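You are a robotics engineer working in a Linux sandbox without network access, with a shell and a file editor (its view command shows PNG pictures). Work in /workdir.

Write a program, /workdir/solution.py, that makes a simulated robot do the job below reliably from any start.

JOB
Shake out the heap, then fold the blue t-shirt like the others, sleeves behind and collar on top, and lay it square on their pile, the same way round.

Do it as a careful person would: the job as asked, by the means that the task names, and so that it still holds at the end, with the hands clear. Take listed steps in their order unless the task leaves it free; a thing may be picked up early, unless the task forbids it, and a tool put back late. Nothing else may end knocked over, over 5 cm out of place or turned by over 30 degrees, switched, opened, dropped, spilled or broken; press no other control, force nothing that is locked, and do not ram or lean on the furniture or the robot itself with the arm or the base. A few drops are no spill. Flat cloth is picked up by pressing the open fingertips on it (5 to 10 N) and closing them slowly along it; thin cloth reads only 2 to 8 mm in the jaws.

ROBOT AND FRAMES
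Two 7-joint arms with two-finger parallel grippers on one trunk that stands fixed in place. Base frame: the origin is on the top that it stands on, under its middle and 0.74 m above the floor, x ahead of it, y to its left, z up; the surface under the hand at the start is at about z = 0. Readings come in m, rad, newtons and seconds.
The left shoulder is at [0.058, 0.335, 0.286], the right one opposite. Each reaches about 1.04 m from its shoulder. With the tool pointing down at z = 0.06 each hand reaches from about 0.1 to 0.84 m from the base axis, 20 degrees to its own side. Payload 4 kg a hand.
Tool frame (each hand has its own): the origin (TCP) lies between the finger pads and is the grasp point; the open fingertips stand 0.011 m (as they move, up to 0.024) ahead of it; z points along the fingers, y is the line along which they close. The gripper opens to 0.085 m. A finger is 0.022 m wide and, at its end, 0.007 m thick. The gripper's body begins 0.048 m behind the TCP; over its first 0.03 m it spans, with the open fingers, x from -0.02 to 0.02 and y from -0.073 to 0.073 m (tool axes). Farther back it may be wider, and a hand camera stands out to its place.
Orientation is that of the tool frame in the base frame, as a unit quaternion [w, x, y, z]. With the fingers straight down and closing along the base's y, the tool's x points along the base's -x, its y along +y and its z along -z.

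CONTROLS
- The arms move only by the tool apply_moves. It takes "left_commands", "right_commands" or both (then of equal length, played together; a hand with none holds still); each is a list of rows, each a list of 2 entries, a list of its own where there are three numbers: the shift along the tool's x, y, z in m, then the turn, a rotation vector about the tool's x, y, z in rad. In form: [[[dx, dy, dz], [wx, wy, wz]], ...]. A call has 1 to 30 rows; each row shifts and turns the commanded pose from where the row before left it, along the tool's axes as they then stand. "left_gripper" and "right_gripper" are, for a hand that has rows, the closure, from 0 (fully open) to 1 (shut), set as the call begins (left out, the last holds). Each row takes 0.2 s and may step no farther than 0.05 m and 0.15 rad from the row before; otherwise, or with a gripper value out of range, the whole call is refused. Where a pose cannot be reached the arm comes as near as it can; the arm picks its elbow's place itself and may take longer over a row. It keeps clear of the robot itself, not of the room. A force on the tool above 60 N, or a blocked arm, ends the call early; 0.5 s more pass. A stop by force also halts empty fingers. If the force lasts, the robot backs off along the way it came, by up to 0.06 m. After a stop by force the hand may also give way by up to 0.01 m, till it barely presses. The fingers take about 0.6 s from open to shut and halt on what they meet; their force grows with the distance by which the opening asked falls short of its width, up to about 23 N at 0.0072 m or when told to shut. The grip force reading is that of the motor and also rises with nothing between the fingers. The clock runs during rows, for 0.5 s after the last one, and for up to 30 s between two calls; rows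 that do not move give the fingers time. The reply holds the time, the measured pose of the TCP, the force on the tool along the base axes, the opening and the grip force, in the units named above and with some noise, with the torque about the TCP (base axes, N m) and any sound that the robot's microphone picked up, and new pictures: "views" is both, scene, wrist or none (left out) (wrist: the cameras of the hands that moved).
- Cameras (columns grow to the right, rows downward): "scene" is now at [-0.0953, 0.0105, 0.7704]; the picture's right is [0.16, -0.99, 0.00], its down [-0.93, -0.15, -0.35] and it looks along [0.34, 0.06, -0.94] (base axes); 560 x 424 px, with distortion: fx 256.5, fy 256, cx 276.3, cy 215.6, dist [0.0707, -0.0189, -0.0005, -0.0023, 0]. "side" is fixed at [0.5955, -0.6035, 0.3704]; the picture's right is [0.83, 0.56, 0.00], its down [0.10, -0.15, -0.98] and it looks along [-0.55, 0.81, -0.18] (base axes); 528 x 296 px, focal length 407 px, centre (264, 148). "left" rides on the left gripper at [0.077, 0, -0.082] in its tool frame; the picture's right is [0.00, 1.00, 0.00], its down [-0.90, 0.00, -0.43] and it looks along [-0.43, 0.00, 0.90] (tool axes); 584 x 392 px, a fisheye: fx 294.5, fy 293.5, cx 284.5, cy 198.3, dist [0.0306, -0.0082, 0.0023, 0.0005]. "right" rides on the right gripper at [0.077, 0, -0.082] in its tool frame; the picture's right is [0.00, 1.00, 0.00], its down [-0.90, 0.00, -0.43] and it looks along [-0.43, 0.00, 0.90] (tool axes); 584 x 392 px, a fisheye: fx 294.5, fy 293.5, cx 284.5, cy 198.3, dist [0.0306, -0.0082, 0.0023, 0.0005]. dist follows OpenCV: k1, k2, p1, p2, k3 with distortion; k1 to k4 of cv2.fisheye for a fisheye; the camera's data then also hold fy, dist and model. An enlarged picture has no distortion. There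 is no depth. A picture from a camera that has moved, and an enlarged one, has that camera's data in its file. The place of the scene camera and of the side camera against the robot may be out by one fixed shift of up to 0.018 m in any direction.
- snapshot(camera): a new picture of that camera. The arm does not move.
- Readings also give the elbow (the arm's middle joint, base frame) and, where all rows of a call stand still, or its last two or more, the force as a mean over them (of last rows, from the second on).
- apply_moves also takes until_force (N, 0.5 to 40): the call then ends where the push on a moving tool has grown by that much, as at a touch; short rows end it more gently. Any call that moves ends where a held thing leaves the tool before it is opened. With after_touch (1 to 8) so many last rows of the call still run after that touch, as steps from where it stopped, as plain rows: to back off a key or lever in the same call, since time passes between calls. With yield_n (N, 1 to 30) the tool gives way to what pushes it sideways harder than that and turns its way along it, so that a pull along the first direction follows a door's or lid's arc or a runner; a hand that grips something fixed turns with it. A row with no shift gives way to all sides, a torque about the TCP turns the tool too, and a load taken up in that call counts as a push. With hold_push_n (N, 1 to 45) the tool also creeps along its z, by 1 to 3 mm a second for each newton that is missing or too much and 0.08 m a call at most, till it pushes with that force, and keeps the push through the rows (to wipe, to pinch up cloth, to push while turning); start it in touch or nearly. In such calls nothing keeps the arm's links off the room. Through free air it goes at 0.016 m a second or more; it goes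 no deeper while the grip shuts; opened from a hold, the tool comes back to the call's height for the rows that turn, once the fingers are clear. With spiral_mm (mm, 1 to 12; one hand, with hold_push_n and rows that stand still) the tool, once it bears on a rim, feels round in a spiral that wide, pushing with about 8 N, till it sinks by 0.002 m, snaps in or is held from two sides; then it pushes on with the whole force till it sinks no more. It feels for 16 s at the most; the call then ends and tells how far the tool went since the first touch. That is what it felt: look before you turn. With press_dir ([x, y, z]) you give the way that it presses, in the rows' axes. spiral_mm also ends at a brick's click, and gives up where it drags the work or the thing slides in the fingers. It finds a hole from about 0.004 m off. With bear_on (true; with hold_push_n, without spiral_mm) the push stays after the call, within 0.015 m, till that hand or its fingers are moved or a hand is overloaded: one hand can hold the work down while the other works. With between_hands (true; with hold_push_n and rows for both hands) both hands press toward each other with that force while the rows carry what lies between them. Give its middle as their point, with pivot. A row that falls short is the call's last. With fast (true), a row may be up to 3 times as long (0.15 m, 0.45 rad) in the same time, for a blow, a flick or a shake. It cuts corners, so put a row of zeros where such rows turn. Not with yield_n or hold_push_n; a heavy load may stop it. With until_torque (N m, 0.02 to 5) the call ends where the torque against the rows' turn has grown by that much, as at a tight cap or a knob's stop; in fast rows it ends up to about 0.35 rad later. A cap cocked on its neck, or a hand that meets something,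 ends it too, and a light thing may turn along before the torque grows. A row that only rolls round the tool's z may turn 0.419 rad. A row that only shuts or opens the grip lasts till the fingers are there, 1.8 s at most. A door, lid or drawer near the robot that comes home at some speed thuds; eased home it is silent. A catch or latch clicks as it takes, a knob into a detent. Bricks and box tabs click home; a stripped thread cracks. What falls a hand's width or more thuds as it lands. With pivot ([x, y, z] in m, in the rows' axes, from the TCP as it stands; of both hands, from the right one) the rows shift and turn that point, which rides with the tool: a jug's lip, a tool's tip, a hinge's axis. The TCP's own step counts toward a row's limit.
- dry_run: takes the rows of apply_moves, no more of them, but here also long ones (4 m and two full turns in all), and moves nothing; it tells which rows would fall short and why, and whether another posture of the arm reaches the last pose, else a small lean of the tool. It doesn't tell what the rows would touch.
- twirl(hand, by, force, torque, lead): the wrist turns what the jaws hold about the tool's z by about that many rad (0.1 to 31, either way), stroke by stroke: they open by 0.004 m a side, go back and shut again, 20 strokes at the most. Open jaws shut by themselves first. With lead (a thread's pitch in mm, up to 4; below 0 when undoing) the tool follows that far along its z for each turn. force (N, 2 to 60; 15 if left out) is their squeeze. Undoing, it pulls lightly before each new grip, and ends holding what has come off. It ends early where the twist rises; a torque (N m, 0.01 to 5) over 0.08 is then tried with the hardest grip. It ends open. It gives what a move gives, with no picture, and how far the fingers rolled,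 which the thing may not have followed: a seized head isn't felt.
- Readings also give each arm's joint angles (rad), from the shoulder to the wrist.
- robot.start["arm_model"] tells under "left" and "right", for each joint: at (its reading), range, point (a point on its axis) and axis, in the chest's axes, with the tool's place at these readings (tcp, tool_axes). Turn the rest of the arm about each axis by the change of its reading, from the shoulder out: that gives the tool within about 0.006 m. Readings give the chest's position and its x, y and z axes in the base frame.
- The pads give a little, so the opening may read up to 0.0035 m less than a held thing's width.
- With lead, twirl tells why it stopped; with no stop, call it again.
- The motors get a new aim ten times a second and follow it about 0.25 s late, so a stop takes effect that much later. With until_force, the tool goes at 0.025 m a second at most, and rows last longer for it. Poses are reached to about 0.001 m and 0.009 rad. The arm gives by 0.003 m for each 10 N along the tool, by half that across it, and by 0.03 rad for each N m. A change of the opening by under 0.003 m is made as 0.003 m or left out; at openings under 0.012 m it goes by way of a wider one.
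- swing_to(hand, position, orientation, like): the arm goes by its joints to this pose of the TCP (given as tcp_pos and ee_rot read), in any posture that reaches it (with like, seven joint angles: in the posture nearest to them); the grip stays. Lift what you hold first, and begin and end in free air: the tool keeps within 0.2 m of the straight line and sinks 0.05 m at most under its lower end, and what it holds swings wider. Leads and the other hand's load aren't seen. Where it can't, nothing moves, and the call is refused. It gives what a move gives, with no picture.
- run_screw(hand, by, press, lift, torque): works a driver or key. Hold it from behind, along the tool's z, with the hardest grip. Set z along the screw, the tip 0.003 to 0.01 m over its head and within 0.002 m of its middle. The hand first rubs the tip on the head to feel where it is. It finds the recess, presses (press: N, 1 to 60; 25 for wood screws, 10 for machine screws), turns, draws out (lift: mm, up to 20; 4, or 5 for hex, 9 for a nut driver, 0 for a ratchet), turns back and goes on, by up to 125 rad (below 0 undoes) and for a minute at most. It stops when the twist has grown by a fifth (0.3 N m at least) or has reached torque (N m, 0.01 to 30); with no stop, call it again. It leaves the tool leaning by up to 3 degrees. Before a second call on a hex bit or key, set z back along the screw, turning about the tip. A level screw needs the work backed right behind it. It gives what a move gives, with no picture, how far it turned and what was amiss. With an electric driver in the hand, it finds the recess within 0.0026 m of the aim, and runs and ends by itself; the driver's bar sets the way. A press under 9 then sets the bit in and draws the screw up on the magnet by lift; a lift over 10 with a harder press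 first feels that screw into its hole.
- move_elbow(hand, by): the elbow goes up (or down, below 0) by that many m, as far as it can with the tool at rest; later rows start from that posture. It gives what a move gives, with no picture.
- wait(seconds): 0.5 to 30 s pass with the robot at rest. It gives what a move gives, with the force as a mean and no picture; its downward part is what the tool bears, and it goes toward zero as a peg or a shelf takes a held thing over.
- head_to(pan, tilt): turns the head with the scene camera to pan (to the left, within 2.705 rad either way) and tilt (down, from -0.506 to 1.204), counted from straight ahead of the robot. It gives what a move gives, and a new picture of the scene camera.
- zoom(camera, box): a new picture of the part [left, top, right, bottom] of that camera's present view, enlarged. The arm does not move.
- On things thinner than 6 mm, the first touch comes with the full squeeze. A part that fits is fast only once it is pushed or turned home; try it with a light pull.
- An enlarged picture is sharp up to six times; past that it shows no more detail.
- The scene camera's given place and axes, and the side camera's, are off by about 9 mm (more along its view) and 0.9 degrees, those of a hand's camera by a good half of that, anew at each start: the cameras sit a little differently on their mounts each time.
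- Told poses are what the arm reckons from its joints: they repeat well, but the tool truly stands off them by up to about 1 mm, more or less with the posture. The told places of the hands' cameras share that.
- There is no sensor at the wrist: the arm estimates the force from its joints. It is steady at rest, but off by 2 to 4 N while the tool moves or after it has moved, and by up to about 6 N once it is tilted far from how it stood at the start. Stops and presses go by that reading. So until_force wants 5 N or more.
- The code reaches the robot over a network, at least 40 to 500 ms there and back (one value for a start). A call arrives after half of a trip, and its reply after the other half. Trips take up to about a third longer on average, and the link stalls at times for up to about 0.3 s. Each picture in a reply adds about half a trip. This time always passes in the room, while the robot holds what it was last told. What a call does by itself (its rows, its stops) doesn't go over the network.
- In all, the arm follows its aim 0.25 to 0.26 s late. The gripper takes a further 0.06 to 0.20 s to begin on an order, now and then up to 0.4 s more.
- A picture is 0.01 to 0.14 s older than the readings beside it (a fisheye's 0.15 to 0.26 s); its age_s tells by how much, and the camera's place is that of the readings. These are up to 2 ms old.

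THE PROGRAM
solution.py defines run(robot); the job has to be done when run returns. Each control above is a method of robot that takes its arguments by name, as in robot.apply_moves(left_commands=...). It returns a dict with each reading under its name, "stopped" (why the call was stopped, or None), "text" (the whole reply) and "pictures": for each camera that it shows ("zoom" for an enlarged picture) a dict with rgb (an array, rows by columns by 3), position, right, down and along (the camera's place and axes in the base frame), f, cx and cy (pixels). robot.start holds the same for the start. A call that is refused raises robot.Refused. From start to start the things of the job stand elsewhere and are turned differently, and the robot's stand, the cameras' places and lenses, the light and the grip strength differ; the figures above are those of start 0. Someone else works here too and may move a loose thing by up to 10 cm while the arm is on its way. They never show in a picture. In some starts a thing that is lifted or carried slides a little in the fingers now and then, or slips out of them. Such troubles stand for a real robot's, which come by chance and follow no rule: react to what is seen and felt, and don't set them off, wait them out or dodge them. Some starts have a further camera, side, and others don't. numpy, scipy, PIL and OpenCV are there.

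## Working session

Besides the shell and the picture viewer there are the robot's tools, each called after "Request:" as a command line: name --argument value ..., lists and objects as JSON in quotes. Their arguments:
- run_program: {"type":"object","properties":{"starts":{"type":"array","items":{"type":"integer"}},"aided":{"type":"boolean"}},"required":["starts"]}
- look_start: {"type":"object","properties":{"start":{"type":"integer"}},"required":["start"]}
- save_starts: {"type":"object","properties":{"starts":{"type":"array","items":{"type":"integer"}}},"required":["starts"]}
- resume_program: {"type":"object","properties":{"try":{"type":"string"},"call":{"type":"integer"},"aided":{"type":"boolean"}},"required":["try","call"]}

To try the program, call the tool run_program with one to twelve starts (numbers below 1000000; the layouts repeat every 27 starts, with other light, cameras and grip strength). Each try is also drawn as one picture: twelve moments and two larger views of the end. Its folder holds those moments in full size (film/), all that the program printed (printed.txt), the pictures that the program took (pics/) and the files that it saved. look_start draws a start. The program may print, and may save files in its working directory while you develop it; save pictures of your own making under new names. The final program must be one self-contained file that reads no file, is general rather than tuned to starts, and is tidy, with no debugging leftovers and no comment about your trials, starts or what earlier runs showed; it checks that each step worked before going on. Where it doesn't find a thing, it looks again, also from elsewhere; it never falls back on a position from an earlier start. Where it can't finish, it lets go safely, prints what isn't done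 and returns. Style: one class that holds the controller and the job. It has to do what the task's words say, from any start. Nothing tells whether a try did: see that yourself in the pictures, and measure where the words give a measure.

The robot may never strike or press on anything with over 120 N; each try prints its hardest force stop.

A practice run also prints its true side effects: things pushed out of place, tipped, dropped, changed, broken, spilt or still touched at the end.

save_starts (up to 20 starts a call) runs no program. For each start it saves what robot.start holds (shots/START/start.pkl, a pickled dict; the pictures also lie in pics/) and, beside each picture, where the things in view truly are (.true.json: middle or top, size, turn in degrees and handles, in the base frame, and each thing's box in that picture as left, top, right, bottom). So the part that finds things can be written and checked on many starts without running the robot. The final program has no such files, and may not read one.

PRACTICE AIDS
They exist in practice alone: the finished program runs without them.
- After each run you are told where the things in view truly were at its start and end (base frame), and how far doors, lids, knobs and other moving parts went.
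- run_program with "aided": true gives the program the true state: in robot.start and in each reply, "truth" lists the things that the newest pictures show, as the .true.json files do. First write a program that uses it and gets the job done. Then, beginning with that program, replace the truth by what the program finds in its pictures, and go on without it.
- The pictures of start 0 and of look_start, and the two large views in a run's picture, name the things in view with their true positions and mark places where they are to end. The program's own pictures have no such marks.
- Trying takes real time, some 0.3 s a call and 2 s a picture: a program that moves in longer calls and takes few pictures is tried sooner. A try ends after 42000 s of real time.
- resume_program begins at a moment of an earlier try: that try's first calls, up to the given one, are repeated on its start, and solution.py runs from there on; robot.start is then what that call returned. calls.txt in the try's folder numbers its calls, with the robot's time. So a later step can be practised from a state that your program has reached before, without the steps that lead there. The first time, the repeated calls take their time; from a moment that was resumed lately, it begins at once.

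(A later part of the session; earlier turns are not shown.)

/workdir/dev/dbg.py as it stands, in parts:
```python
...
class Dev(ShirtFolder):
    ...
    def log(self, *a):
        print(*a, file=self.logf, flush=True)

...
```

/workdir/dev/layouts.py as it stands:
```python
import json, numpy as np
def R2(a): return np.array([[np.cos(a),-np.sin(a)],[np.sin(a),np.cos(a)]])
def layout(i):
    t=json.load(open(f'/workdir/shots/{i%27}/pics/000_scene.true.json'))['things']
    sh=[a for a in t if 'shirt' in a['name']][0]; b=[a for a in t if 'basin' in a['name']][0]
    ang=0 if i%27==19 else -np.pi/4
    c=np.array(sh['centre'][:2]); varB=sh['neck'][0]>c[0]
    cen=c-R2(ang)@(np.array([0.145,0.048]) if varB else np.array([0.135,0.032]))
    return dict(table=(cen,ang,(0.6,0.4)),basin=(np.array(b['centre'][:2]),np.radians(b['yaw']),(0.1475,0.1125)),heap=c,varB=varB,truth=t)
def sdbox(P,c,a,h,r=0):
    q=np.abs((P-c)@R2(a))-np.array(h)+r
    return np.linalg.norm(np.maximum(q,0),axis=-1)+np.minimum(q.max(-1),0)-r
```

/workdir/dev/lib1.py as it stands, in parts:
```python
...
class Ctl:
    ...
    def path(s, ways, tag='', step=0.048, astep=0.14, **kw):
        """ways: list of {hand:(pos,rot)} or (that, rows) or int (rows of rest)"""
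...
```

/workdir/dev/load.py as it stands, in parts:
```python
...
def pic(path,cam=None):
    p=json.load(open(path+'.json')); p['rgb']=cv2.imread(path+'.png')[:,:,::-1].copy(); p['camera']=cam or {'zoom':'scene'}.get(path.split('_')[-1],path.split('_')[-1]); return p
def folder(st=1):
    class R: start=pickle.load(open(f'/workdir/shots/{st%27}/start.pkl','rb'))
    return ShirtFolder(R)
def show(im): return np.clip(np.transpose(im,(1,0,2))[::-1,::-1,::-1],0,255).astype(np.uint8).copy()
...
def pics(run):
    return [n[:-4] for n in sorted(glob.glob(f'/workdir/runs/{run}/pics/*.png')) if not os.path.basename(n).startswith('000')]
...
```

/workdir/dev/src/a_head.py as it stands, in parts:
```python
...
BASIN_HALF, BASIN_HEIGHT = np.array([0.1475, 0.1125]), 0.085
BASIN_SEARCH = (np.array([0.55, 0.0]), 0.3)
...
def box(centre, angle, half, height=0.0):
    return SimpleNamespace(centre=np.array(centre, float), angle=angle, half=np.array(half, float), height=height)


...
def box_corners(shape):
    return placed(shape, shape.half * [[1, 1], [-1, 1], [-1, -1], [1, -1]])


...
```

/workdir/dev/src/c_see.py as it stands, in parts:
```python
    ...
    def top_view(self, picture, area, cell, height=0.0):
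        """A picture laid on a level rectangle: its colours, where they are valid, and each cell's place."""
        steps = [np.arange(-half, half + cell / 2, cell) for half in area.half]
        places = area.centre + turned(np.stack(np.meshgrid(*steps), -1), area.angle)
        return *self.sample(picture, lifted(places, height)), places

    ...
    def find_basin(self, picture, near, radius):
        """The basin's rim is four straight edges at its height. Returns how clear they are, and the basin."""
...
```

```bash
cd /workdir/dev; cat src/f_job*; cat x2.py; cat x3.py; cat dbg.py; cat build.sh
```

```text
    # ---- Looking ----

    def turn_head(self, view):
        if view != self.view:
            self.call("head_to", **view)
            self.view = view
        return self.picture("scene")

    def close_ups(self, place, views):
        """Pictures of a place by both hand cameras, from one or two viewpoints each."""
        routes = {}
        for hand, side in SIDE.items():
            route = [waypoint(place + (0.06, 0.15 * side), 0.21, np.pi, CARRY),
                     waypoint(place + (0.12, 0.17 * side), 0.29, np.pi * (1 + 0.92 * side), CARRY)][:views]
            routes[hand] = [self.parked(hand, route[0]), *route, self.parked(hand, route[-1])]
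        plan, pictures = self.easiest([self.draft(routes)], []), []
        for index in range(views):
            self.follow(plan, index, index + 1) if index else self.set_out(plan)
            self.call("wait", seconds=0.5)
            pictures += [self.picture(hand) for hand in HANDS]
        self.follow(plan, views, views + 1)
        return pictures

    def survey(self):
        """Finds the table, the pile and the basin, and fits the cameras' mounts."""
        self.park()
        overviews = [self.turn_head(FRONT_VIEW)]
        for pan in (2.0, -2.0, 1.0, -1.0, 2.7):
            self.pile_view = dict(pan=pan, tilt=1.2)
            overviews.append(self.turn_head(self.pile_view))
            self.table = self.find_table(overviews)
            self.pile = self.find_pile(overviews[-1])
            if self.pile:
                break
        else:
            raise Unfinished("the pile of folded shirts is not to be seen")
        behind = self.enlarged(overviews[-1], lifted(np.vstack([box_corners(box(self.pile.centre, 0, (0.2, 0.2))), (0.1, 0)]), 0))
        front = self.turn_head(FRONT_VIEW)
        ahead = self.enlarged(front, lifted(np.array([[0.08, 0.3], [0.08, -0.3], [0.5, 0.42], [0.5, -0.42], [0.8, 0]]), 0))
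        self.basin = self.find_basin(front, *BASIN_SEARCH)[1]
        heap = self.find_shirt([front], 0.04)
        self.calibrate([ahead, behind], self.close_ups(heap.points.mean(0) if heap else np.array([0.25, 0.0]), 2))
        self.table, self.pile = self.find_table(overviews), self.find_pile(behind) or self.pile

    def locate_pile(self):
        """Looks at the pile afresh, and farther round if it is not where it was."""
        for pan in (0, -0.5, 0.5):
            overview = self.turn_head(dict(self.pile_view, pan=min(self.pile_view["pan"] + pan, 2.7)))
            pile = self.find_pile(self.enlarged(overview, lifted(box_corners(box(self.pile.centre, 0, (0.22, 0.22))), 0)))
            if pile:
                self.pile = pile
                return
        raise Unfinished("the pile of folded shirts is not to be seen")

    def look(self, view=FRONT_VIEW, height=0.006):
        """The shirt as it lies now, or None. A heap's foot hides behind its top, so the hands look at it as well."""
        for _ in range(3):
            overview = self.turn_head(view)
            shirt = self.find_shirt([overview], height)
            if shirt is None or view is FRONT_VIEW and shirt.points[:, 0].mean() < 0.05:
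                return None
            pictures = [self.enlarged(overview, lifted(box_corners(box(
                (shirt.rim.min(0) + shirt.rim.max(0)) / 2, 0, np.ptp(shirt.rim, axis=0) / 2 + 0.02)), height))]
            if shirt.share < 0.35 and view is FRONT_VIEW:
                pictures += self.close_ups(shirt.points.mean(0), 1)
                if self.has_moved(self.blue, overview, self.picture("scene")):
                    continue
            shirt = self.find_shirt(pictures, height)
            if shirt:
                shirt.overview, shirt.picture = overview, pictures[0]
                return shirt
        return None

    def look_behind(self):
        for view in (self.pile_view, *(dict(pan=pan, tilt=1.2) for pan in (1.0, 2.7, -1.0, -2.0, 0.0))):
            shirt = self.look(view, PILE_HEIGHT + 0.012)
            if shirt:
                return shirt
        raise Unfinished("the blue shirt is not to be seen")

    # ---- The job ----

    def check_basin(self, picture):
        """Fails if a picture shows the basin much more clearly elsewhere than where it was."""
        (there, _), (elsewhere, basin) = (self.find_basin(picture, self.basin.centre, radius) for radius in (0.008, 0.12))
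        if elsewhere > max(1.5 * there, 0.022):
            basin.angle = self.basin.angle + wrap(2 * (basin.angle - self.basin.angle)) / 2
            self.basin = basin
            raise Setback("the basin has been moved")

    def slide_basin(self, way, plan):
        (hand,), last = plan.hands, len(plan.keys) - 1
        self.set_out(plan, gap=0.05)
        self.call("wait", seconds=0.5)
        self.check_basin(self.picture(hand))
        self.check_basin(dict(self.follow(plan, 1, 2, views="scene")["pictures"]["scene"], camera="scene"))
        self.follow(plan, 2, 3, step=0.02)
        self.move({hand: []}, rest=1, gap=0)
        if not self.holding(plan.hands):
            raise Setback("the basin's wall was not caught")
        self.basin_way = self.basin_way or way
        for index, basin in enumerate(way[1:], 3):
            self.follow(plan, index, index + 1, step=0.03)
            self.basin = basin
        self.follow(plan, last - 2, last, gap=0.035, rest=3)

    def make_room(self):
        """Slides the basin along the table's edge, out of the way, and works out where the shirt can be spread."""
        for _ in range(3):
            front = self.turn_head(FRONT_VIEW)
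            self.basin, heap = self.find_basin(front, *BASIN_SEARCH)[1], self.find_shirt([front], 0.04)
            if heap is None:
                raise Unfinished("the blue shirt is not to be seen")
            plans = ((way, self.basin_plan(way, [box(heap.points.mean(0), 0, (0.08, 0.08), HEAP_HEIGHT)])) for way in self.basin_ways(heap.rim))
            way, plan = next(((way, plan) for way, plan in plans if plan and plan.strain < 4), (None, None))
            try:
                if plan:
                    self.slide_basin(way, plan)
                break
            except Setback:
                self.park()
                if self.basin_way:
                    break
        least = max(1.55 - self.pile.angle, 0.85)
        self.flat_spots = [(handicap + 100 * max(least - angle, 0), place, angle)
                           for handicap, place, angle in self.spots(OUTLINE, np.radians(np.arange(40, 125, 14)), self.basin)]
        self.middle = np.mean([place + SHIRT_LENGTH / 2 * unit(angle) for _, place, angle in self.flat_spots], 0)

    def restore_basin(self):
        """Slides the basin back to where it stood, unless the shirt lies in its way."""
        home, shirt = self.basin_way[0], self.find_shirt([self.turn_head(FRONT_VIEW)])
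        if shirt and min(box_distance(basin, shirt.points).min() for basin in self.basin_way) < 0:
            raise Unfinished("the shirt lies in its way")
        for _ in range(4):
            far = length(self.basin.centre - home.centre)
            if far < 0.025 and abs(self.basin.angle - home.angle) < 0.25:
                return
            way = [self.basin, *(basin for basin in self.basin_way[:0:-1] if length(basin.centre - home.centre) < far - 0.03), home]
            plan = self.basin_plan(way, [])
            if plan is None:
                break
            with suppress(Setback):
                self.slide_basin(way, plan)
                self.check_basin(self.picture("scene"))
            self.park()
        raise Unfinished("the hands cannot get at it")

    def lies_neatly(self, shirt, done):
        """The shirt's frame if it lies flat and face up, with no side folded but those that were tucked; else None."""
        if self.tucked is None or shirt.emblem is None:
            return None
        misfit, frame = self.fit_front(shirt)
        whole = frame.filled > 0.94 and frame.short < 0.012 + 0.012 * done.count(self.shake_by_hem) + 0.01 * len(self.tucked)
        return frame if misfit < 0.0065 and whole and {*frame.spread, *self.tucked} == {1, -1} else None

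    def next_step(self, barred, done):
        """Looks at the shirt, and returns the step that suits it with that step's arguments."""
        shirt = self.look()
        if shirt is None:
            return self.fetch, self.look_behind()
        steps, frame = [], self.lies_neatly(shirt, done)
        if frame:
            steps.append((self.tuck if frame.spread else self.stack, shirt, frame))
        misfit, frame = self.fit_hem(shirt)
        if misfit < 0.009:
            face_up = shirt.emblem is not None and (shirt.wings is None or (shirt.wings - shirt.emblem) @ unit(frame.angle) > -0.015)
            if done[-1] == self.shake_by_shoulders or face_up and (done[-1] != self.shake_by_hem or steps):
                steps.append((self.shake_by_hem, shirt, frame))
            steps.append((self.shake_by_shoulders, shirt, frame))
        aslant = done[-1] == self.shake_by_ends and done.count(self.shake_by_ends) % 3 > 0
        for step in steps + [(self.shake_by_ends, shirt, aslant), (self.fetch, shirt)]:
            if step[0] not in barred:
                return step
        raise Unfinished("the hands cannot get at the shirt")

    def fold_and_stack(self, steps):
        barred, done = [], [None]
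        for _ in range(steps):
            step, *arguments = self.next_step(barred, done)
            try:
                step(*arguments)
                if step == self.stack:
                    return True
                barred, done = [], done + [step]
            except Setback as setback:
                barred += [step] * isinstance(setback, Blocked)
                self.park()
        return False

TUCKS, FOLDS = [dict(), dict(TAPER=0.0), dict(TAPER=0.03), dict(CREASE=0.076)], [dict(), dict(FOLD_GAP=0.08), dict(FOLD_GAP=0.048)]
ORDER = [135, 136, 138, 140, 142, 143, 147, 148, 151, 154, 157, 160]


def trial(f, robot):
    i = ORDER.index(f.st) if f.st in ORDER else f.st; V = {**TUCKS[i % 4], **FOLDS[i % 3]}; vars(f).update(V); f.log(V)
    f.survey(); f.log('table', f.table, 'pile', f.pile)
    f.make_room(); f.log('basin', f.basin, f.thing('basin'), 'middle', f.middle, 'spots', [(round(float(r)), p.round(2).tolist(), round(np.degrees(a))) for r, p, a in f.flat_spots])
    try:
        if f.fold_and_stack(7):
            shirt = f.look_behind(); p = local(f.pile, shirt.rim)
            f.story.append('on pile %s %s' % (p.min(0).round(3), p.max(0).round(3))); f.log('  ONPILE', f.k)
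            f.restore_basin()
    finally:
        print(f.story); f.log(f.story)
        f.park()


def trial(f, robot):
    f.survey(); f.log('table', f.table, 'pile', f.pile, f.thing('yellow'))
    print('PILE', f.st % 27, f.pile.centre.round(3), round(np.degrees(f.pile.angle)))
    f.make_room(); f.log('basin', f.basin, f.thing('basin'), 'middle', f.middle)
    print('basin to', f.basin.centre.round(2), round(np.degrees(f.basin.angle)))
    try:
        for _, place, angle in (f.flat_spots[0], min(f.flat_spots, key=lambda s: abs(s[2] - 2.9 + f.flat_spots[0][2]))):
            plan, over = f.stacking_plan(place + 0.2 * unit(angle), angle, 0.066)
            f.log(plan.keys, over)
            f.move({h: [] for h in HANDS}, rest=1, gap=0.03)
            for h, a in plan.arms.items(): f.swing(h, a, plan.keys[5])
            try:
                f.follow(plan, 5, over, step=0.035, gap=0.008); f.turn_head(f.pile_view); f.follow(plan, over, over + 1, step=0.025, views='scene')
                f.follow(plan, over + 1, over + 6, step=0.025, views='scene'); f.let_go(plan, over + 6, 0.03)
                print('through', round(np.degrees(angle)), round(plan.cost))
            except Setback as e:
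                print('FAILED', round(np.degrees(angle)), round(plan.cost), e); f.log('FAILED', e)
                with suppress(Setback): f.retrace(plan, 5, over + 6)
                f.park()
    finally:
        f.find_shirt = lambda *a: None
        f.restore_basin()


import os, sys, time, pickle


class Dev(ShirtFolder):
    def __init__(self, robot):
        super().__init__(robot)
        self.st = int(os.environ.get('ST') or os.getcwd().split('start')[-1].split('_')[0])
        self.n, self.t0, self.truth = 0, time.time(), robot.start.get('truth') or []
        self.logf = open(os.environ.get('LOG', 'log.txt'), 'w'); self.k = 0; self.story = []; self.out = os.environ.get('OUT', '')

    def log(self, *a):
        print(*a, file=self.logf, flush=True)

    def thing(self, word):
        return next((t for t in self.truth if word in t['name']), None)

    def call(self, control, **kw):
        t = time.time(); self.n += 1
        try:
            out = super().call(control, **kw)
        except Blocked as e:
            self.log(self.n, control, 'REFUSED', e); raise
        rows = max([len(v) for k, v in kw.items() if k.endswith('commands')] or [0])
        who = '<'.join([f.name for f in __import__('traceback').extract_stack()[-2::-1] if f.name not in ('move', 'travel', 'call')][:3])
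        self.log('%d %s[%s] %s clock %s real %.0f/%.0f %s' % (self.n, control, rows or '', who, out.get('clock'), time.time() - t, time.time() - self.t0, 'STOP ' + out['stopped'] if out.get('stopped') else ''))
        if 'left_tcp_pos' in out and control in ('apply_moves', 'swing_to'):
            for h in HANDS:
                if h + '_commands' in kw or kw.get('hand') == h:
                    w = self.here(h)
                    self.log('    ', h[0], 'tip', w[:3].round(4).tolist(), 'yaw/lean', w[3:6].round(2).tolist(), 'F', out[h + '_force'], 'gap', out[h + '_finger_gap'], out[h + '_finger_force'], np.round(out[h + '_joint angles'], 1).tolist())
        for l in out['text'].split('\n'):
            if not l.startswith(('clock', 'left_', 'right_', 'chest', 'head pan', 'left joints', 'right joints', 'taken')) and 'cy of its own' not in l and l != out.get('stopped'): self.log('     |', l)
        if out.get('truth'):
            self.truth = [t for t in self.truth if t['name'] not in [u['name'] for u in out['truth']]] + out['truth']
            t = self.thing('blue t')
            line = str((t['own_corners'], t['neck'], t['lies_open'], t['top_z'])) if t else ''
            if line != getattr(self, 'tline', ''): self.log('     T', line)
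            self.tline = line
        return out

    def explain(self, plan):
        T = plan.terms ** 2; n = (T.shape[1] - 25) // len(plan.hands); o = {}
        for i, h in enumerate(plan.hands):
            t = T[:, i * n:(i + 1) * n]; k = 0
            for name, m in (('pos', 3), ('lean', 3), ('yaw', 1), ('lev', 1), ('roll', 2), ('lim', 7), ('sing', 2), ('floor', 22), ('steep', 1), ('body', 18), ('self', 10)):
                v = t[:, k:k + m].sum(1); k += m
                if v.sum() > 4: o[h[0] + name] = '%d@%d' % (v.sum(), np.searchsorted(plan.keys, v.argmax()))
        v = T[:, -22:].sum(1)
        if v.sum() > 3: o['arms'] = '%d@%d' % (v.sum(), np.searchsorted(plan.keys, v.argmax()))
        o['smooth'] = round(plan.cost - T.sum()); return o

    def easiest(self, drafts, things):
        t = time.time(); plan = super().easiest(drafts, things)
        self.log('  PLAN cost %.0f strain %.1f handicap %.0f' % (plan.cost, plan.strain, plan.handicap), sys._getframe(1).f_code.co_name, 'of', len(drafts), '%.1fs' % (time.time() - t), 'clear' if plan.clear else 'NOTCLEAR', self.explain(plan))
        return plan

    def follow(self, plan, first, last, **options):
        who = sys._getframe(1).f_code.co_name
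        if who in ('tuck', 'stack', 'lay_out') and 'views' not in options: options['views'] = 'both'
        if who == 'stack' and options.get('step') == 0.025: self.turn_head(self.pile_view); super().follow(plan, first, first + 1, **options); super().follow(plan, first + 1, first + 4, **options); first += 4
        if who == 'let_go' and 'gap' in options and sys._getframe(2).f_code.co_name != 'lay_out': options['views'] = 'wrist'
        reply = super().follow(plan, first, last, **options)
        miss = max(length(self.pose(h)[0] - a.tcp[plan.keys[last]]) for h, a in plan.arms.items())
        drift = max(np.abs(self.joints(h) - a.joints[plan.keys[last]]).max() for h, a in plan.arms.items())
        if miss > 0.005 or drift > 0.35: self.log('  MISS %.3f drift %.2f' % (miss, drift), {h: a.joints[plan.keys[last]].round(1).tolist() for h, a in plan.arms.items()})
        return reply

    def find_basin(self, picture, near, radius):
        score, basin = super().find_basin(picture, near, radius); t = self.thing('basin')
        self.log('  BASIN', picture['camera'], radius, '%.4f' % score, basin.centre.round(3), round(np.degrees(basin.angle)), t and (t['centre'], t['yaw']))
        return score, basin

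    def find_print(self, *a):
        found = super().find_print(*a)
        if sys._getframe(1).f_code.co_name == 'front_shows': self.log('  PRINT', found)
        return found

    def look(self, *a, **k):
        shirt = super().look(*a, **k)
        if shirt is None: self.log('  LOOK none'); return None
        self.k += 1
        self.log('  LOOK', self.k, 'share %.2f' % shirt.share, 'emblem', shirt.emblem, self.thing('blue t'))
        self.save()
        pickle.dump(dict(picture=shirt.picture, overview=shirt.overview, rim=shirt.rim, mount=self.mount, table=self.table, pile=self.pile, basin=self.basin, truth=self.truth, n=self.n), open(self.out + 'look%02d.pkl' % self.k, 'wb'))
        return shirt

    def next_step(self, *a):
        step = super().next_step(*a); shirt = step[1]
        m, fr = self.fit_front(shirt) if shirt.emblem is not None else (1, None)
        self.log('  FRONT %.4f' % m, fr)
        if fr and m < 0.009: self.log('  FLANKS', [self.flank(shirt, fr, s).round(3).tolist() for s in (1, -1)])
        h = self.fit_hem(shirt); self.log('  HEM %.4f' % h[0], h[1]); self.log('  STEP', step[0].__name__)
        self.story.append('%.2f/%.0f/%.2f/%.0f %s' % (shirt.share, 1000 * min(m, 0.099), fr.filled if fr else 0, 1000 * min(h[0], 0.099), step[0].__name__.split('_')[-1]))
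        if step[0] == self.stack: self.story.append(str((2 * self.squared(shirt, fr.angle).half).round(3)))
        return step

    def park(self):
        e = sys.exc_info()[1]
        if e: self.log('  SETBACK', e); self.story.append(str(e)[:40])
        super().park()

    def save(self):
        pickle.dump({k: v for k, v in vars(self).items() if k not in ('robot', 'logf', 'state', 'truth')}, open(self.out + 'self.pkl', 'wb'))


def run(robot):
    f = Dev(robot)
    try:
        trial(f, robot)
    except Exception as e:
        import traceback; f.log(traceback.format_exc()); print('ERR', repr(e)[:150], traceback.extract_tb(e.__traceback__)[-1].lineno)
    print('real', round(time.time() - f.t0), 'clock', f.state['clock'])
#!/bin/bash
cd /workdir/dev; cat src/[a-f]_*.py > /workdir/solution.py
for n in "$@"; do cat $n >> /workdir/solution.py; done
```

```bash
cd /workdir/dev; cat t_pk.py; python3 t_pk.py 014 136,143,151,154; ls ../runs/014_start136/ ../runs/014_start136/pics | head -120
```

```text
from load import *
run=sys.argv[1]; ims=[]
for st in map(int,sys.argv[2].split(',')):
    f=folder(st); N=sorted(glob.glob(f'/workdir/runs/{run}_start{st}/look*.pkl')); d=pickle.load(open(N[-1],'rb')); f.mount=d['mount']; p=d['pile']
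    T={t['name']:t for t in d['truth']}
    if '-v' in sys.argv:
        for n,t in T.items(): print(st,n,{k:v for k,v in t.items() if k not in('name',)})
    b=[t for n,t in T.items() if 'blue' in n][0]
    print(st,'pile',p.centre.round(3),round(np.degrees(p.angle),1),p.half.round(3),'corners',local(p,np.array(b['own_corners'])[:,:2]).round(3).tolist(),'neck',local(p,np.array(b['neck'][:2])).round(3),'top',b['top_z'],'open',b['lies_open'])
    col,s,pl=f.top_view(d['picture'],box(p.centre,p.angle,(0.16,0.16)),0.0008,0.055); im=show(col*s[...,None]+128*~s[...,None])
    for m,c in ((0,(0,0,255)),(0.025,(0,255,0))):
        h=(np.array([0.0945,0.1145])+m)/0.0008; cv2.rectangle(im,tuple((200-h).astype(int).tolist()),tuple((200+h).astype(int).tolist()),c,1)
    cv2.putText(im,str(st),(3,14),0,0.5,(0,0,255),1); ims.append(im)
while len(ims)%4: ims.append(ims[0]*0)
cv2.imwrite('/tmp/a.png',np.vstack([np.hstack(ims[i:i+4]) for i in range(0,len(ims),4)]))
136 pile [-0.129  0.454] 43.0 [0.109 0.088] corners [[0.099, 0.073], [0.099, -0.058], [0.03, 0.004], [0.062, 0.028]] neck [ 0.096 -0.002] top 0.079 open 0.27
143 pile [-0.141  0.462] 56.0 [0.109 0.086] corners [[0.087, 0.107], [0.089, -0.049], [0.034, 0.017], [0.058, 0.024]] neck [ 0.094 -0.009] top 0.084 open 0.29
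151 pile [-0.174  0.283] 50.5 [0.109 0.088] corners [[0.074, 0.061], [0.065, -0.092], [0.046, 0.008], [0.032, 0.053]] neck [ 0.094 -0.001] top 0.076 open 0.28
154 pile [-0.21   0.125] 112.5 [0.11  0.087] corners [[0.085, 0.061], [0.06, -0.046], [0.043, -0.048], [0.041, 0.038]] neck [ 0.103 -0.003] top 0.078 open 0.29
../runs/014_start136/:
calls.txt
film
film.png
log.txt
look01.pkl
look02.pkl
look03.pkl
look04.pkl
look05.pkl
look06.pkl
look07.pkl
pics
printed.txt
self.pkl
solution.py

../runs/014_start136/pics:
000_left.json
000_left.png
000_right.json
000_right.png
000_scene.json
000_scene.png
000_side.json
000_side.png
006_scene.json
006_scene.png
007_scene.json
007_scene.png
008_scene.json
008_scene.png
009_scene.json
009_scene.png
010_zoom.json
010_zoom.png
011_scene.json
011_scene.png
012_scene.json
012_scene.png
013_zoom.json
013_zoom.png
020_left.json
020_left.png
022_right.json
022_right.png
026_left.json
026_left.png
027_right.json
027_right.png
030_scene.json
030_scene.png
036_left.json
036_left.png
037_scene.json
037_scene.png
047_scene.json
047_scene.png
048_zoom.json
048_zoom.png
055_left.json
055_left.png
056_right.json
056_right.png
059_scene.json
059_scene.png
065_scene.json
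065_scene.png
077_scene.json
077_scene.png
078_zoom.json
078_zoom.png
079_left.json
079_left.png
079_right.json
079_right.png
079_scene.json
079_scene.png
080_left.json
080_left.png
080_right.json
080_right.png
080_scene.json
080_scene.png
081_left.json
081_left.png
081_right.json
081_right.png
081_scene.json
081_scene.png
084_scene.json
084_scene.png
085_zoom.json
085_zoom.png
089_scene.json
089_scene.png
099_scene.json
099_scene.png
100_zoom.json
100_zoom.png
101_left.json
101_left.png
101_right.json
101_right.png
101_scene.json
101_scene.png
102_left.json
102_left.png
102_right.json
102_right.png
102_scene.json
102_scene.png
103_left.json
103_left.png
103_right.json
103_right.png
103_scene.json
103_scene.png
106_scene.json
106_scene.png
```

View /tmp/a.png

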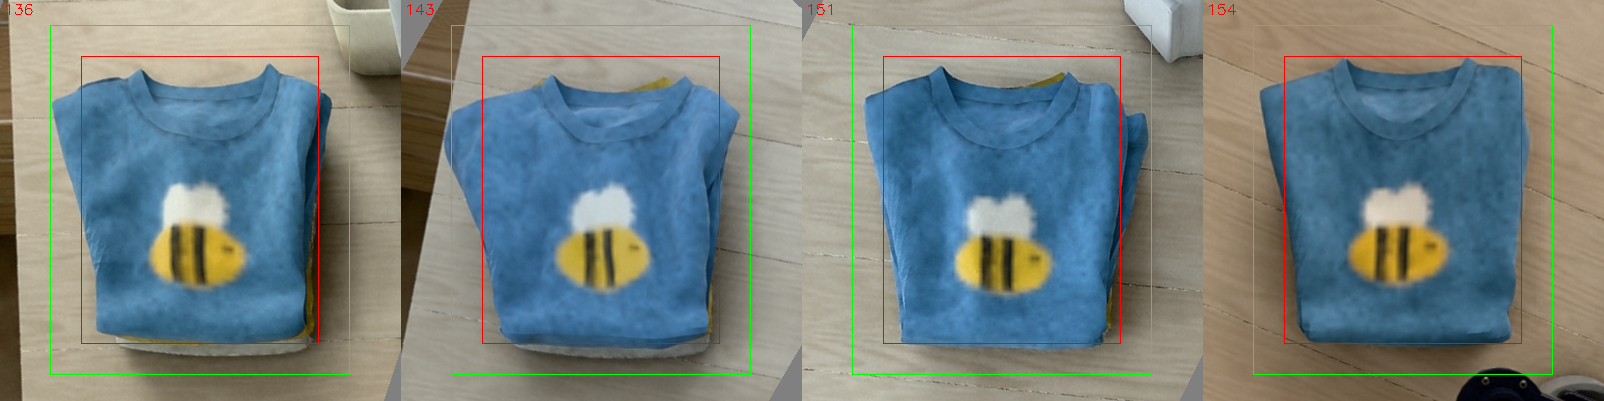

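```bash
cd /workdir/runs; grep -n "STEP stack" -A28 014_start140/log.txt | cut -c1-260 | head -70; echo ......; grep -n "STEP stack" -A28 014_start142/log.txt | cut -c1-260 | head -60; cat ../dev/t_coll.py
```

```text
344:  STEP stack
345-120 head_to[] turn_head<locate_pile<stack clock 308.8 real 8/4752 
346-121 snapshot[] picture<turn_head<locate_pile clock None real 3/4754 
347-122 zoom[] enlarged<locate_pile<stack clock None real 2/4757 
348-123 head_to[] turn_head<stack<fold_and_stack clock 312.7 real 9/4766 
349-124 snapshot[] picture<turn_head<stack clock None real 3/4769 
350-  PLAN cost 67 strain 13.9 handicap 0 stacking_plan of 4 8.3s clear {'llean': '5@18', 'rlean': '31@18', 'smooth': 21}
351-125 swing_to[] swing<set_out<pinch clock 326.5 real 39/4816 
352-     l tip [0.3311, 0.5391, 0.2298] yaw/lean [2.25, 0.06, -0.03] F [0.4, -0.8, 0.4] gap 0.0196 0.1 [0.0, 0.2, 0.8, 1.9, -0.1, 1.2, 1.6]
353-126 swing_to[] swing<set_out<pinch clock 331.5 real 18/4834 
354-     r tip [0.3299, -0.5403, 0.2304] yaw/lean [2.41, 0.06, 0.05] F [-0.1, 0.3, 0.6] gap 0.02 0.1 [-0.4, 0.2, 0.2, 1.9, 0.0, 1.1, -0.1]
355-127 apply_moves[19] follow<follow<set_out clock 336.1 real 14/4847 STOP stopped in row 19 (right hand): the force on the tool passed its limit at 60 N (the readings are from after the stop); the commanded pose is now the measured one
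356-     l tip [0.3643, -0.0417, 0.1513] yaw/lean [0.8, -0.05, 0.18] F [-0.8, -0.9, 1.1] gap 0.0596 0.1 [0.9, 0.4, 0.1, 1.8, -0.2, 0.8, 1.7]
357-     r tip [0.4439, -0.1222, 0.155] yaw/lean [3.66, -0.0, -0.09] F [-0.6, 0.7, 0.7] gap 0.06 0.1 [0.2, 0.4, -0.4, 1.8, 0.1, 0.9, -0.0]
358-     | stops so far: 1, the hardest at 60 N
359-  SETBACK stopped in row 19 (right hand): the force on the tool passed its limit at 60 N (the readings are from after the stop); the commanded pose is now the measured one
360-128 apply_moves[2] park<park<fold_and_stack clock 337.4 real 3/4851 
361-     r tip [0.445, -0.1246, 0.177] yaw/lean [3.65, -0.01, -0.06] F [-0.2, 0.4, -0.4] gap 0.06 0.0 [0.2, 0.4, -0.4, 1.7, 0.1, 1.0, -0.1]
362-     | stops so far: 1, the hardest at 60 N
363-129 apply_moves[2] park<park<fold_and_stack clock 339.5 real 5/4856 
364-     l tip [0.3652, -0.0381, 0.1757] yaw/lean [0.79, -0.05, 0.16] F [-0.4, -0.2, 0.9] gap 0.0596 0.1 [0.9, 0.4, 0.1, 1.7, -0.2, 0.9, 1.6]
365-     | stops so far: 1, the hardest at 60 N
366-130 swing_to[] swing<park<park clock 342.8 real 9/4865 
367-     r tip [0.3309, -0.5394, 0.2302] yaw/lean [2.5, -0.01, 0.0] F [0.0, 0.5, -0.3] gap 0.06 0.0 [-0.6, 0.1, 0.1, 1.9, -0.0, 1.1, 0.0]
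368-     | stops so far: 1, the hardest at 60 N
369-131 swing_to[] swing<park<park clock 347.8 real 15/4880 
370-     l tip [0.3308, 0.5395, 0.2294] yaw/lean [2.33, -0.0, -0.0] F [0.2, -1.0, 1.4] gap 0.0596 0.1 [-0.6, 0.1, 0.0, 1.9, -0.0, 1.1, 1.5]
371-     | stops so far: 1, the hardest at 60 N
372-132 snapshot[] picture<turn_head<look clock None real 2/4883 
......
341:  STEP stack
342-119 head_to[] turn_head<locate_pile<stack clock 268.9 real 9/3926 
343-120 snapshot[] picture<turn_head<locate_pile clock None real 2/3928 
344-121 zoom[] enlarged<locate_pile<stack clock None real 1/3930 
345-122 head_to[] turn_head<stack<fold_and_stack clock 271.7 real 8/3937 
346-123 snapshot[] picture<turn_head<stack clock None real 1/3939 
347-  PLAN cost 75 strain 14.4 handicap 0 stacking_plan of 4 8.0s clear {'rlean': '36@18', 'rroll': '4@2', 'smooth': 23}
348-124 swing_to[] swing<set_out<pinch clock 284.5 real 31/3977 
349-     l tip [0.3298, 0.54, 0.2298] yaw/lean [2.36, 0.08, -0.01] F [-0.5, -2.1, 0.9] gap 0.0199 0.0 [0.0, 0.2, 0.8, 1.9, -0.1, 1.2, 1.6]
350-125 swing_to[] swing<set_out<pinch clock 295.9 real 30/4008 
351-     r tip [0.3303, -0.5402, 0.23] yaw/lean [5.16, 0.02, 0.05] F [0.3, -0.8, 1.5] gap 0.0203 0.1 [-0.5, 0.1, 0.1, 1.9, 0.0, 1.1, 2.6]
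352-126 apply_moves[22] follow<follow<set_out clock 300.9 real 15/4023 STOP stopped in row 22 (right hand): the arm was blocked (hand on the other arm); the commanded pose is now the measured one
353-     l tip [0.3347, -0.1446, 0.1558] yaw/lean [0.71, -0.08, 0.16] F [-2.9, -0.9, 1.6] gap 0.08 0.2 [1.1, 0.5, 0.1, 1.6, -0.1, 0.9, 1.5]
354-     r tip [0.3504, -0.2564, 0.1701] yaw/lean [6.89, 0.21, 0.26] F [-1.6, -1.2, 0.3] gap 0.0796 0.0 [0.1, 0.4, -0.5, 1.9, 0.3, 1.2, 3.1]
355-     | stops so far: 1
356-  SETBACK stopped in row 22 (right hand): the arm was blocked (hand on the other arm); the commanded pose is now the measured one
357-127 apply_moves[2] park<park<fold_and_stack clock 301.9 real 3/4026 
358-     r tip [0.3506, -0.257, 0.1783] yaw/lean [6.87, 0.22, 0.29] F [-1.6, -0.2, 1.0] gap 0.08 0.0 [0.1, 0.4, -0.4, 1.8, 0.3, 1.3, 3.0]
359-     | stops so far: 1
360-128 apply_moves[2] park<park<fold_and_stack clock 302.9 real 3/4029 
361-     l tip [0.3409, -0.1375, 0.1736] yaw/lean [0.7, -0.09, 0.1] F [0.3, 0.6, -3.6] gap 0.0792 0.1 [1.1, 0.5, 0.1, 1.5, -0.1, 1.0, 1.5]
362-     | stops so far: 1
363-129 swing_to[] swing<park<park clock 305.7 real 9/4038 
364-     r tip [0.3314, -0.5393, 0.2302] yaw/lean [5.08, -0.0, -0.0] F [0.5, 0.3, 0.0] gap 0.08 0.1 [-0.6, 0.1, 0.1, 1.9, -0.0, 1.1, 2.6]
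365-     | stops so far: 1
366-130 swing_to[] swing<park<park clock 310.9 real 15/4052 
367-     l tip [0.3306, 0.5388, 0.2301] yaw/lean [2.38, 0.0, -0.0] F [-0.8, 0.2, 1.1] gap 0.08 0.0 [-0.6, 0.1, 0.0, 1.9, -0.0, 1.1, 1.4]
368-     | stops so far: 1
369-131 snapshot[] picture<turn_head<look clock None real 1/4054 
from load import *
import re
def parse(line):
    a=re.findall(r'\[([^\]]*)\]',line); v=[np.array(eval(x)) for x in a]; return v[0],v[1],v[-1]
def solve(f,h,tip,yl,q):
    def res(x):
        a=f.posture(h,x); _,j,d=a.axes.T
        return np.r_[(a.tcp+TCP_TO_TIP*d-tip)/0.002,wrap(bearing(j)-np.pi/2-yl[0])/0.004,(np.arcsin(-d[:2])-yl[1:])/0.004,(x-q)/0.029]
    return f.posture(h,least_squares(res,q).x)
def events():
    for fn in sorted(glob.glob('/workdir/runs/0*/log.txt')):
        st=int(fn.split('start')[1].split('/')[0].split('_')[0]); last={}; L=open(fn).read().split('\n'); 
        for i,l in enumerate(L):
            if re.match(r'\s+[lr] tip',l):
                try: last[{'l':'left','r':'right'}[l.split()[0]]]=parse(l)
                except Exception: continue
                if len(last)==2 and not re.match(r'\s+[lr] tip',L[i+1]):
                    txt=' '.join(x for x in L[i+1:i+3] if 'would meet' in x) if '|' in L[i+1] else ''
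                    yield fn.split('/')[-2],st,i,dict(last),txt
if __name__=='__main__':
    F={}
    for run,st,i,last,txt in events():
        if run<'009' or len(last['left'][1])!=3: continue
        f=F.setdefault(st,None) or folder(st); F[st]=f
        A={h:solve(f,h,*last[h]) for h in HANDS}
        D=length(A['left'].balls[:,None]-A['right'].balls)-ARM_RADII[:,None]-ARM_RADII; k=np.unravel_index(D.argmin(),D.shape)
        o=[]
        for h in HANDS:
            B=length(A[h].balls[:18,None]-f.body[:,:3])-ARM_RADII[:18,None]-f.body[:,3]; b=np.unravel_index(B.argmin(),B.shape); o.append((B.min(),int(b[0]),f.body[b[1],:3].round(2).tolist()))
        if txt or D.min()<0.022 or min(o[0][0],o[1][0])<0.02: print(run,i,'arms %.3f'%D.min(),[int(x) for x in k],*['%s %.3f %s %s'%(h[0],*x) for h,x in zip(HANDS,o) if x[0]<0.04],' '.join(a+':'+b for a,b in re.findall(r'(left|right) hand out.*?meet the (other|robot)',txt)))
```

```bash
cd /workdir/runs; grep -h "BASIN" 014_start135/log.txt | head -14; echo; grep -h "BASIN" 014_start157/log.txt | head -14; cat ../dev/load.py; ls ../dev; ls 014_start135/pics | head -50; ls ../shots | wc -l
```

```text
  BASIN scene 0.3 0.0296 [0.499 0.058] 130 ([0.519, 0.055, 0.043], -48.0)
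  BASIN scene 0.3 0.0355 [0.49  0.026] 132 ([0.519, 0.055, 0.043], -48.0)
  BASIN left 0.008 0.0147 [0.521 0.019] 120 ([0.519, 0.055, 0.043], -48.0)
  BASIN left 0.12 0.0337 [0.517 0.054] 132 ([0.519, 0.055, 0.043], -48.0)
  BASIN scene 0.3 0.0359 [0.49  0.026] 132 ([0.519, 0.055, 0.043], -48.0)
  BASIN left 0.008 0.0153 [0.506 0.044] 123 ([0.519, 0.055, 0.043], -48.0)
  BASIN left 0.12 0.0319 [0.517 0.054] 132 ([0.519, 0.055, 0.043], -48.0)
  BASIN scene 0.3 0.0356 [0.49  0.026] 132 ([0.519, 0.055, 0.043], -48.0)
  BASIN left 0.008 0.0165 [0.506 0.044] 122 ([0.519, 0.055, 0.043], -48.0)
  BASIN left 0.12 0.0347 [0.517 0.054] 132 ([0.519, 0.055, 0.043], -48.0)

  BASIN scene 0.3 0.0357 [ 0.493 -0.03 ] 140 ([0.507, -0.006, 0.043], -41.0)
  BASIN scene 0.3 0.0331 [ 0.488 -0.029] 138 ([0.507, -0.006, 0.043], -41.0)
  BASIN right 0.008 0.0202 [ 0.518 -0.034] 129 ([0.507, -0.006, 0.043], -41.0)
  BASIN right 0.12 0.0338 [ 0.523 -0.023] 136 ([0.507, -0.006, 0.043], -41.0)
  BASIN scene 0.3 0.0329 [ 0.488 -0.029] 138 ([0.507, -0.006, 0.043], -41.0)
  BASIN right 0.008 0.0205 [ 0.518 -0.034] 129 ([0.507, -0.006, 0.043], -41.0)
  BASIN right 0.12 0.0338 [ 0.522 -0.022] 136 ([0.507, -0.006, 0.043], -41.0)
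  BASIN scene 0.3 0.0331 [ 0.488 -0.029] 138 ([0.507, -0.006, 0.043], -41.0)
  BASIN right 0.008 0.0210 [ 0.518 -0.034] 129 ([0.507, -0.006, 0.043], -41.0)
  BASIN right 0.12 0.0340 [ 0.522 -0.022] 136 ([0.507, -0.006, 0.043], -41.0)
import sys,time,pickle,json,os; sys.path.insert(0,'/workdir/dev')
PARTS=[n for n in ('a_head','b_motion','c_see','d_room','e_cloth','f_job') if os.path.exists('/workdir/dev/src/'+n+'.py')]
SRC=''.join(open('/workdir/dev/src/'+n+'.py').read() for n in PARTS)
exec(compile(SRC,'sol','exec'))
from layouts import layout
def pic(path,cam=None):
    p=json.load(open(path+'.json')); p['rgb']=cv2.imread(path+'.png')[:,:,::-1].copy(); p['camera']=cam or {'zoom':'scene'}.get(path.split('_')[-1],path.split('_')[-1]); return p
def folder(st=1):
    class R: start=pickle.load(open(f'/workdir/shots/{st%27}/start.pkl','rb'))
    return ShirtFolder(R)
def show(im): return np.clip(np.transpose(im,(1,0,2))[::-1,::-1,::-1],0,255).astype(np.uint8).copy()
import glob,ast
def pics(run):
    return [n[:-4] for n in sorted(glob.glob(f'/workdir/runs/{run}/pics/*.png')) if not os.path.basename(n).startswith('000')]
def survey7(st):
    N=pics(f'007_start{st}'); Z=[n for n in N if n.endswith('zoom')]; S=[n for n in N if n.endswith('scene')]; W=[n for n in N if n.endswith(('left','right'))]
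    before=lambda z: [s for s in S if s<z][-1]
    PT=[ast.literal_eval(l[3:]) for l in open(f'/workdir/runs/007_start{st}/log.txt') if l.startswith('PT')][-1]
    B=[ast.literal_eval(l[2:]) for l in open(f'/workdir/runs/007_start{st}/log.txt') if l.startswith('B ')]
    return SimpleNamespace(front=pic(before(Z[0])),zf=pic(Z[0]),back=pic(before(Z[1])),zb=pic(Z[1]),wr=[pic(w) for w in W[:4]],aside=pic(before(Z[2])),za=pic(Z[2]),hover=[pic(W[4]),pic(W[-1])],pw=pic(W[5]),PT=PT,Ba=B[3])
all2.sh
build.sh
cost.py
dbg.py
draw.py
e1.py
e2.py
e3.py
ed.py
geo.py
kin.py
layouts.py
lib0.py
lib1.py
load.py
looks.py
mock0.py
mock1.py
mock2.py
piles.py
probes.pkl
sheet.py
src
src_v1
src_v2
src_v3
src_v4
t_b2.py
t_bas.py
t_bench.py
t_c.py
t_cal.py
t_cal2.py
t_col.py
t_coll.py
t_ease.py
t_end.py
t_f.py
t_far.py
t_fk.py
t_foot.py
t_hang.py
t_hang2.py
t_heap.py
t_hem.py
t_hemlog.py
t_null.py
t_outline.py
t_p100.py
t_pile.py
t_pk.py
t_plan.py
t_probe.py
t_probe2.py
t_room.py
t_room2.py
t_room3.py
t_see.py
t_spots.py
t_st.py
t_st2.py
t_st3.py
t_stack.py
t_stack2.py
t_stack3.py
t_track.py
t_tuck.py
t_two.py
t_two2.py
t_v.py
v1.py
v2.py
v3.py
why.py
x1.py
x2.py
x3.py
000_left.json
000_left.png
000_right.json
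000_right.png
000_scene.json
000_scene.png
000_side.json
000_side.png
006_scene.json
006_scene.png
007_scene.json
007_scene.png
008_scene.json
008_scene.png
009_scene.json
009_scene.png
010_zoom.json
010_zoom.png
011_scene.json
011_scene.png
012_scene.json
012_scene.png
013_zoom.json
013_zoom.png
021_left.json
021_left.png
022_right.json
022_right.png
026_left.json
026_left.png
027_right.json
027_right.png
029_scene.json
029_scene.png
034_left.json
034_left.png
038_scene.json
038_scene.png
043_left.json
043_left.png
047_scene.json
047_scene.png
052_left.json
052_left.png
056_scene.json
056_scene.png
057_zoom.json
057_zoom.png
063_left.json
063_left.png
27
```

```bash
cd /workdir/dev; cat > t_bas2.py <<'E'
from load import *
ims=[]
for st,names in ((135,('029_scene','034_left')),(157,None)):
    d=pickle.load(open(f'/workdir/runs/014_start{st}/self.pkl','rb')); f=folder(st); f.mount=d['mount']; f.table=d['table']; f.pile=d['pile']
    N=pics(f'014_start{st}'); W=[n for n in N if n.endswith(('left','right'))][4]; S=[n for n in N if n<W and n.endswith('scene')][-1]
    t=[t for t in pickle.load(open(f'/workdir/runs/014_start{st}/look01.pkl','rb'))['truth'] if 'basin' in t['name']][0]; print(t)
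    tb=box(t['centre'][:2],np.radians(t['yaw']),BASIN_HALF)
    for n in (S,W):
        p=pic(n); sc,b=f.find_basin(p,*BASIN_SEARCH) if n==S else f.find_basin(p,tb.centre,0.12)
        col,s,pl=f.top_view(p,box(tb.centre,0,(0.24,0.24)),0.001,BASIN_HEIGHT); im=show(col*s[...,None])
        for bb,c in ((tb,(0,255,0)),(b,(0,0,255))):
            for q in box_corners(bb): cv2.circle(im,tuple((240-(q-tb.centre)[::-1]/0.001).astype(int).tolist()),3,c,-1)
        ims.append(im)
cv2.imwrite('/tmp/a.png',np.vstack([np.hstack(ims[:2]),np.hstack(ims[2:])]))
E
python3 t_bas2.py
```

```text
{'name': 'washing basin', 'centre': [0.519, 0.055, 0.043], 'size': [0.295, 0.225, 0.085], 'yaw': -48.0, 'tilt': 0, 'foot_top_z': [0.0, 0.085]}
{'name': 'washing basin', 'centre': [0.507, -0.006, 0.043], 'size': [0.295, 0.225, 0.085], 'yaw': -41.0, 'tilt': 0, 'foot_top_z': [0.0, 0.085]}
```

View /tmp/a.png

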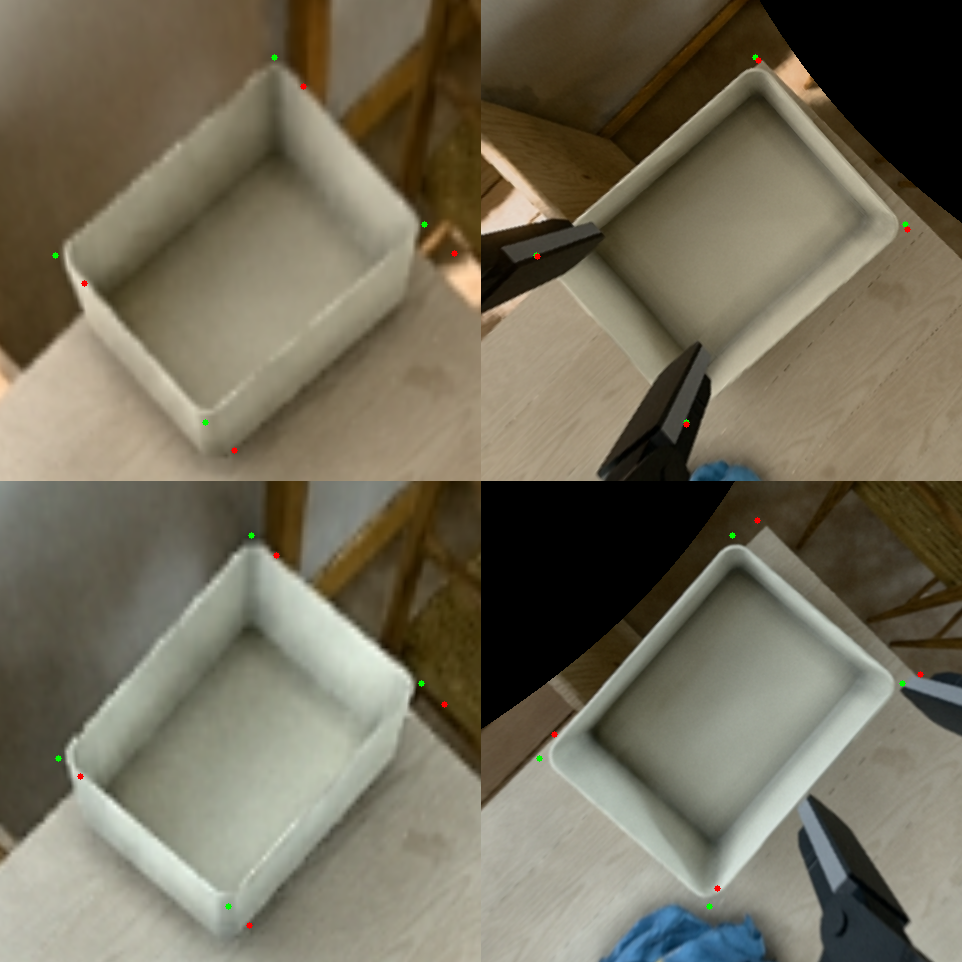

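```bash
cd /workdir/dev; cat > basins.py <<'E'
from load import *
import re
def cases():
    for fn in sorted(glob.glob('/workdir/runs/0*/log.txt')):
        d=os.path.dirname(fn); st=int(d.split('start')[1].split('_')[0])
        if not os.path.exists(d+'/self.pkl'): continue
        try: S=pickle.load(open(d+'/self.pkl','rb'))
        except Exception: continue
        N=pics(os.path.basename(d)); n=0; first=True; seen=set()
        for l in open(fn):
            m=re.match(r'(\d+) \w+\[',l)
            if m: n=int(m.group(1))
            m=re.match(r'\s+BASIN (\w+) ([\d.]+) .*\(\[(.*)\], (.*)\)',l)
            if m:
                cam,rad=m.group(1),float(m.group(2)); c=eval(m.group(3)); yaw=float(m.group(4))
                P=[p for p in N if p.endswith(cam) and int(os.path.basename(p)[:3])<=n]
                if P and P[-1] not in seen:
                    seen.add(P[-1]); yield SimpleNamespace(st=st,path=P[-1],cam=cam,rad=rad,true=box(c[:2],np.radians(yaw),BASIN_HALF,BASIN_HEIGHT),mount=None if first else S['mount'],table=S['table'])
                first=False
if __name__=='__main__':
    C=list(cases()); pickle.dump(C,open('basins.pkl','wb')); print(len(C))
    import collections; print(collections.Counter((c.path.split('/')[3][:3],c.cam!='scene',c.rad) for c in C))
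E
python3 basins.py
cat > t_bas3.py <<'E'
from load import *
C=pickle.load(open('basins.pkl','rb')); ims=[]
for c in [c for c in C if c.mount and c.st in (135,157,140)][:40:5]:
    f=folder(c.st); f.mount=c.mount; p=pic(c.path)
    col,s,pl=f.top_view(p,box(c.true.centre,c.true.angle,(0.2,0.2)),0.001,0.003); im=show(col*s[...,None])
    for a in (-1,1):
        for b in (-1,1): cv2.circle(im,(int(200+a*112.5),int(200+b*147.5)),2,(0,0,255),-1)
    ims.append(im)
cv2.imwrite('/tmp/a.png',np.vstack([np.hstack(ims[:4]),np.hstack(ims[4:8])]))
E
python3 t_bas3.py
```

```text
44
Counter({('014', True, 0.008): 18, ('014', False, 0.3): 15, ('014', False, 0.008): 11})Traceback (most recent call last):
  File "/workdir/dev/t_bas3.py", line 9, in <module>
    cv2.imwrite('/tmp/a.png',np.vstack([np.hstack(ims[:4]),np.hstack(ims[4:8])]))
                                                           ~~~~~~~~~^^^^^^^^^^
    return _nx.concatenate(arrs, 1, dtype=dtype, casting=casting)
           ~~~~~~~~~~~~~~~^^^^^^^^^^^^^^^^^^^^^^^^^^^^^^^^^^^^^^^
ValueError: need at least one array to concatenate
```

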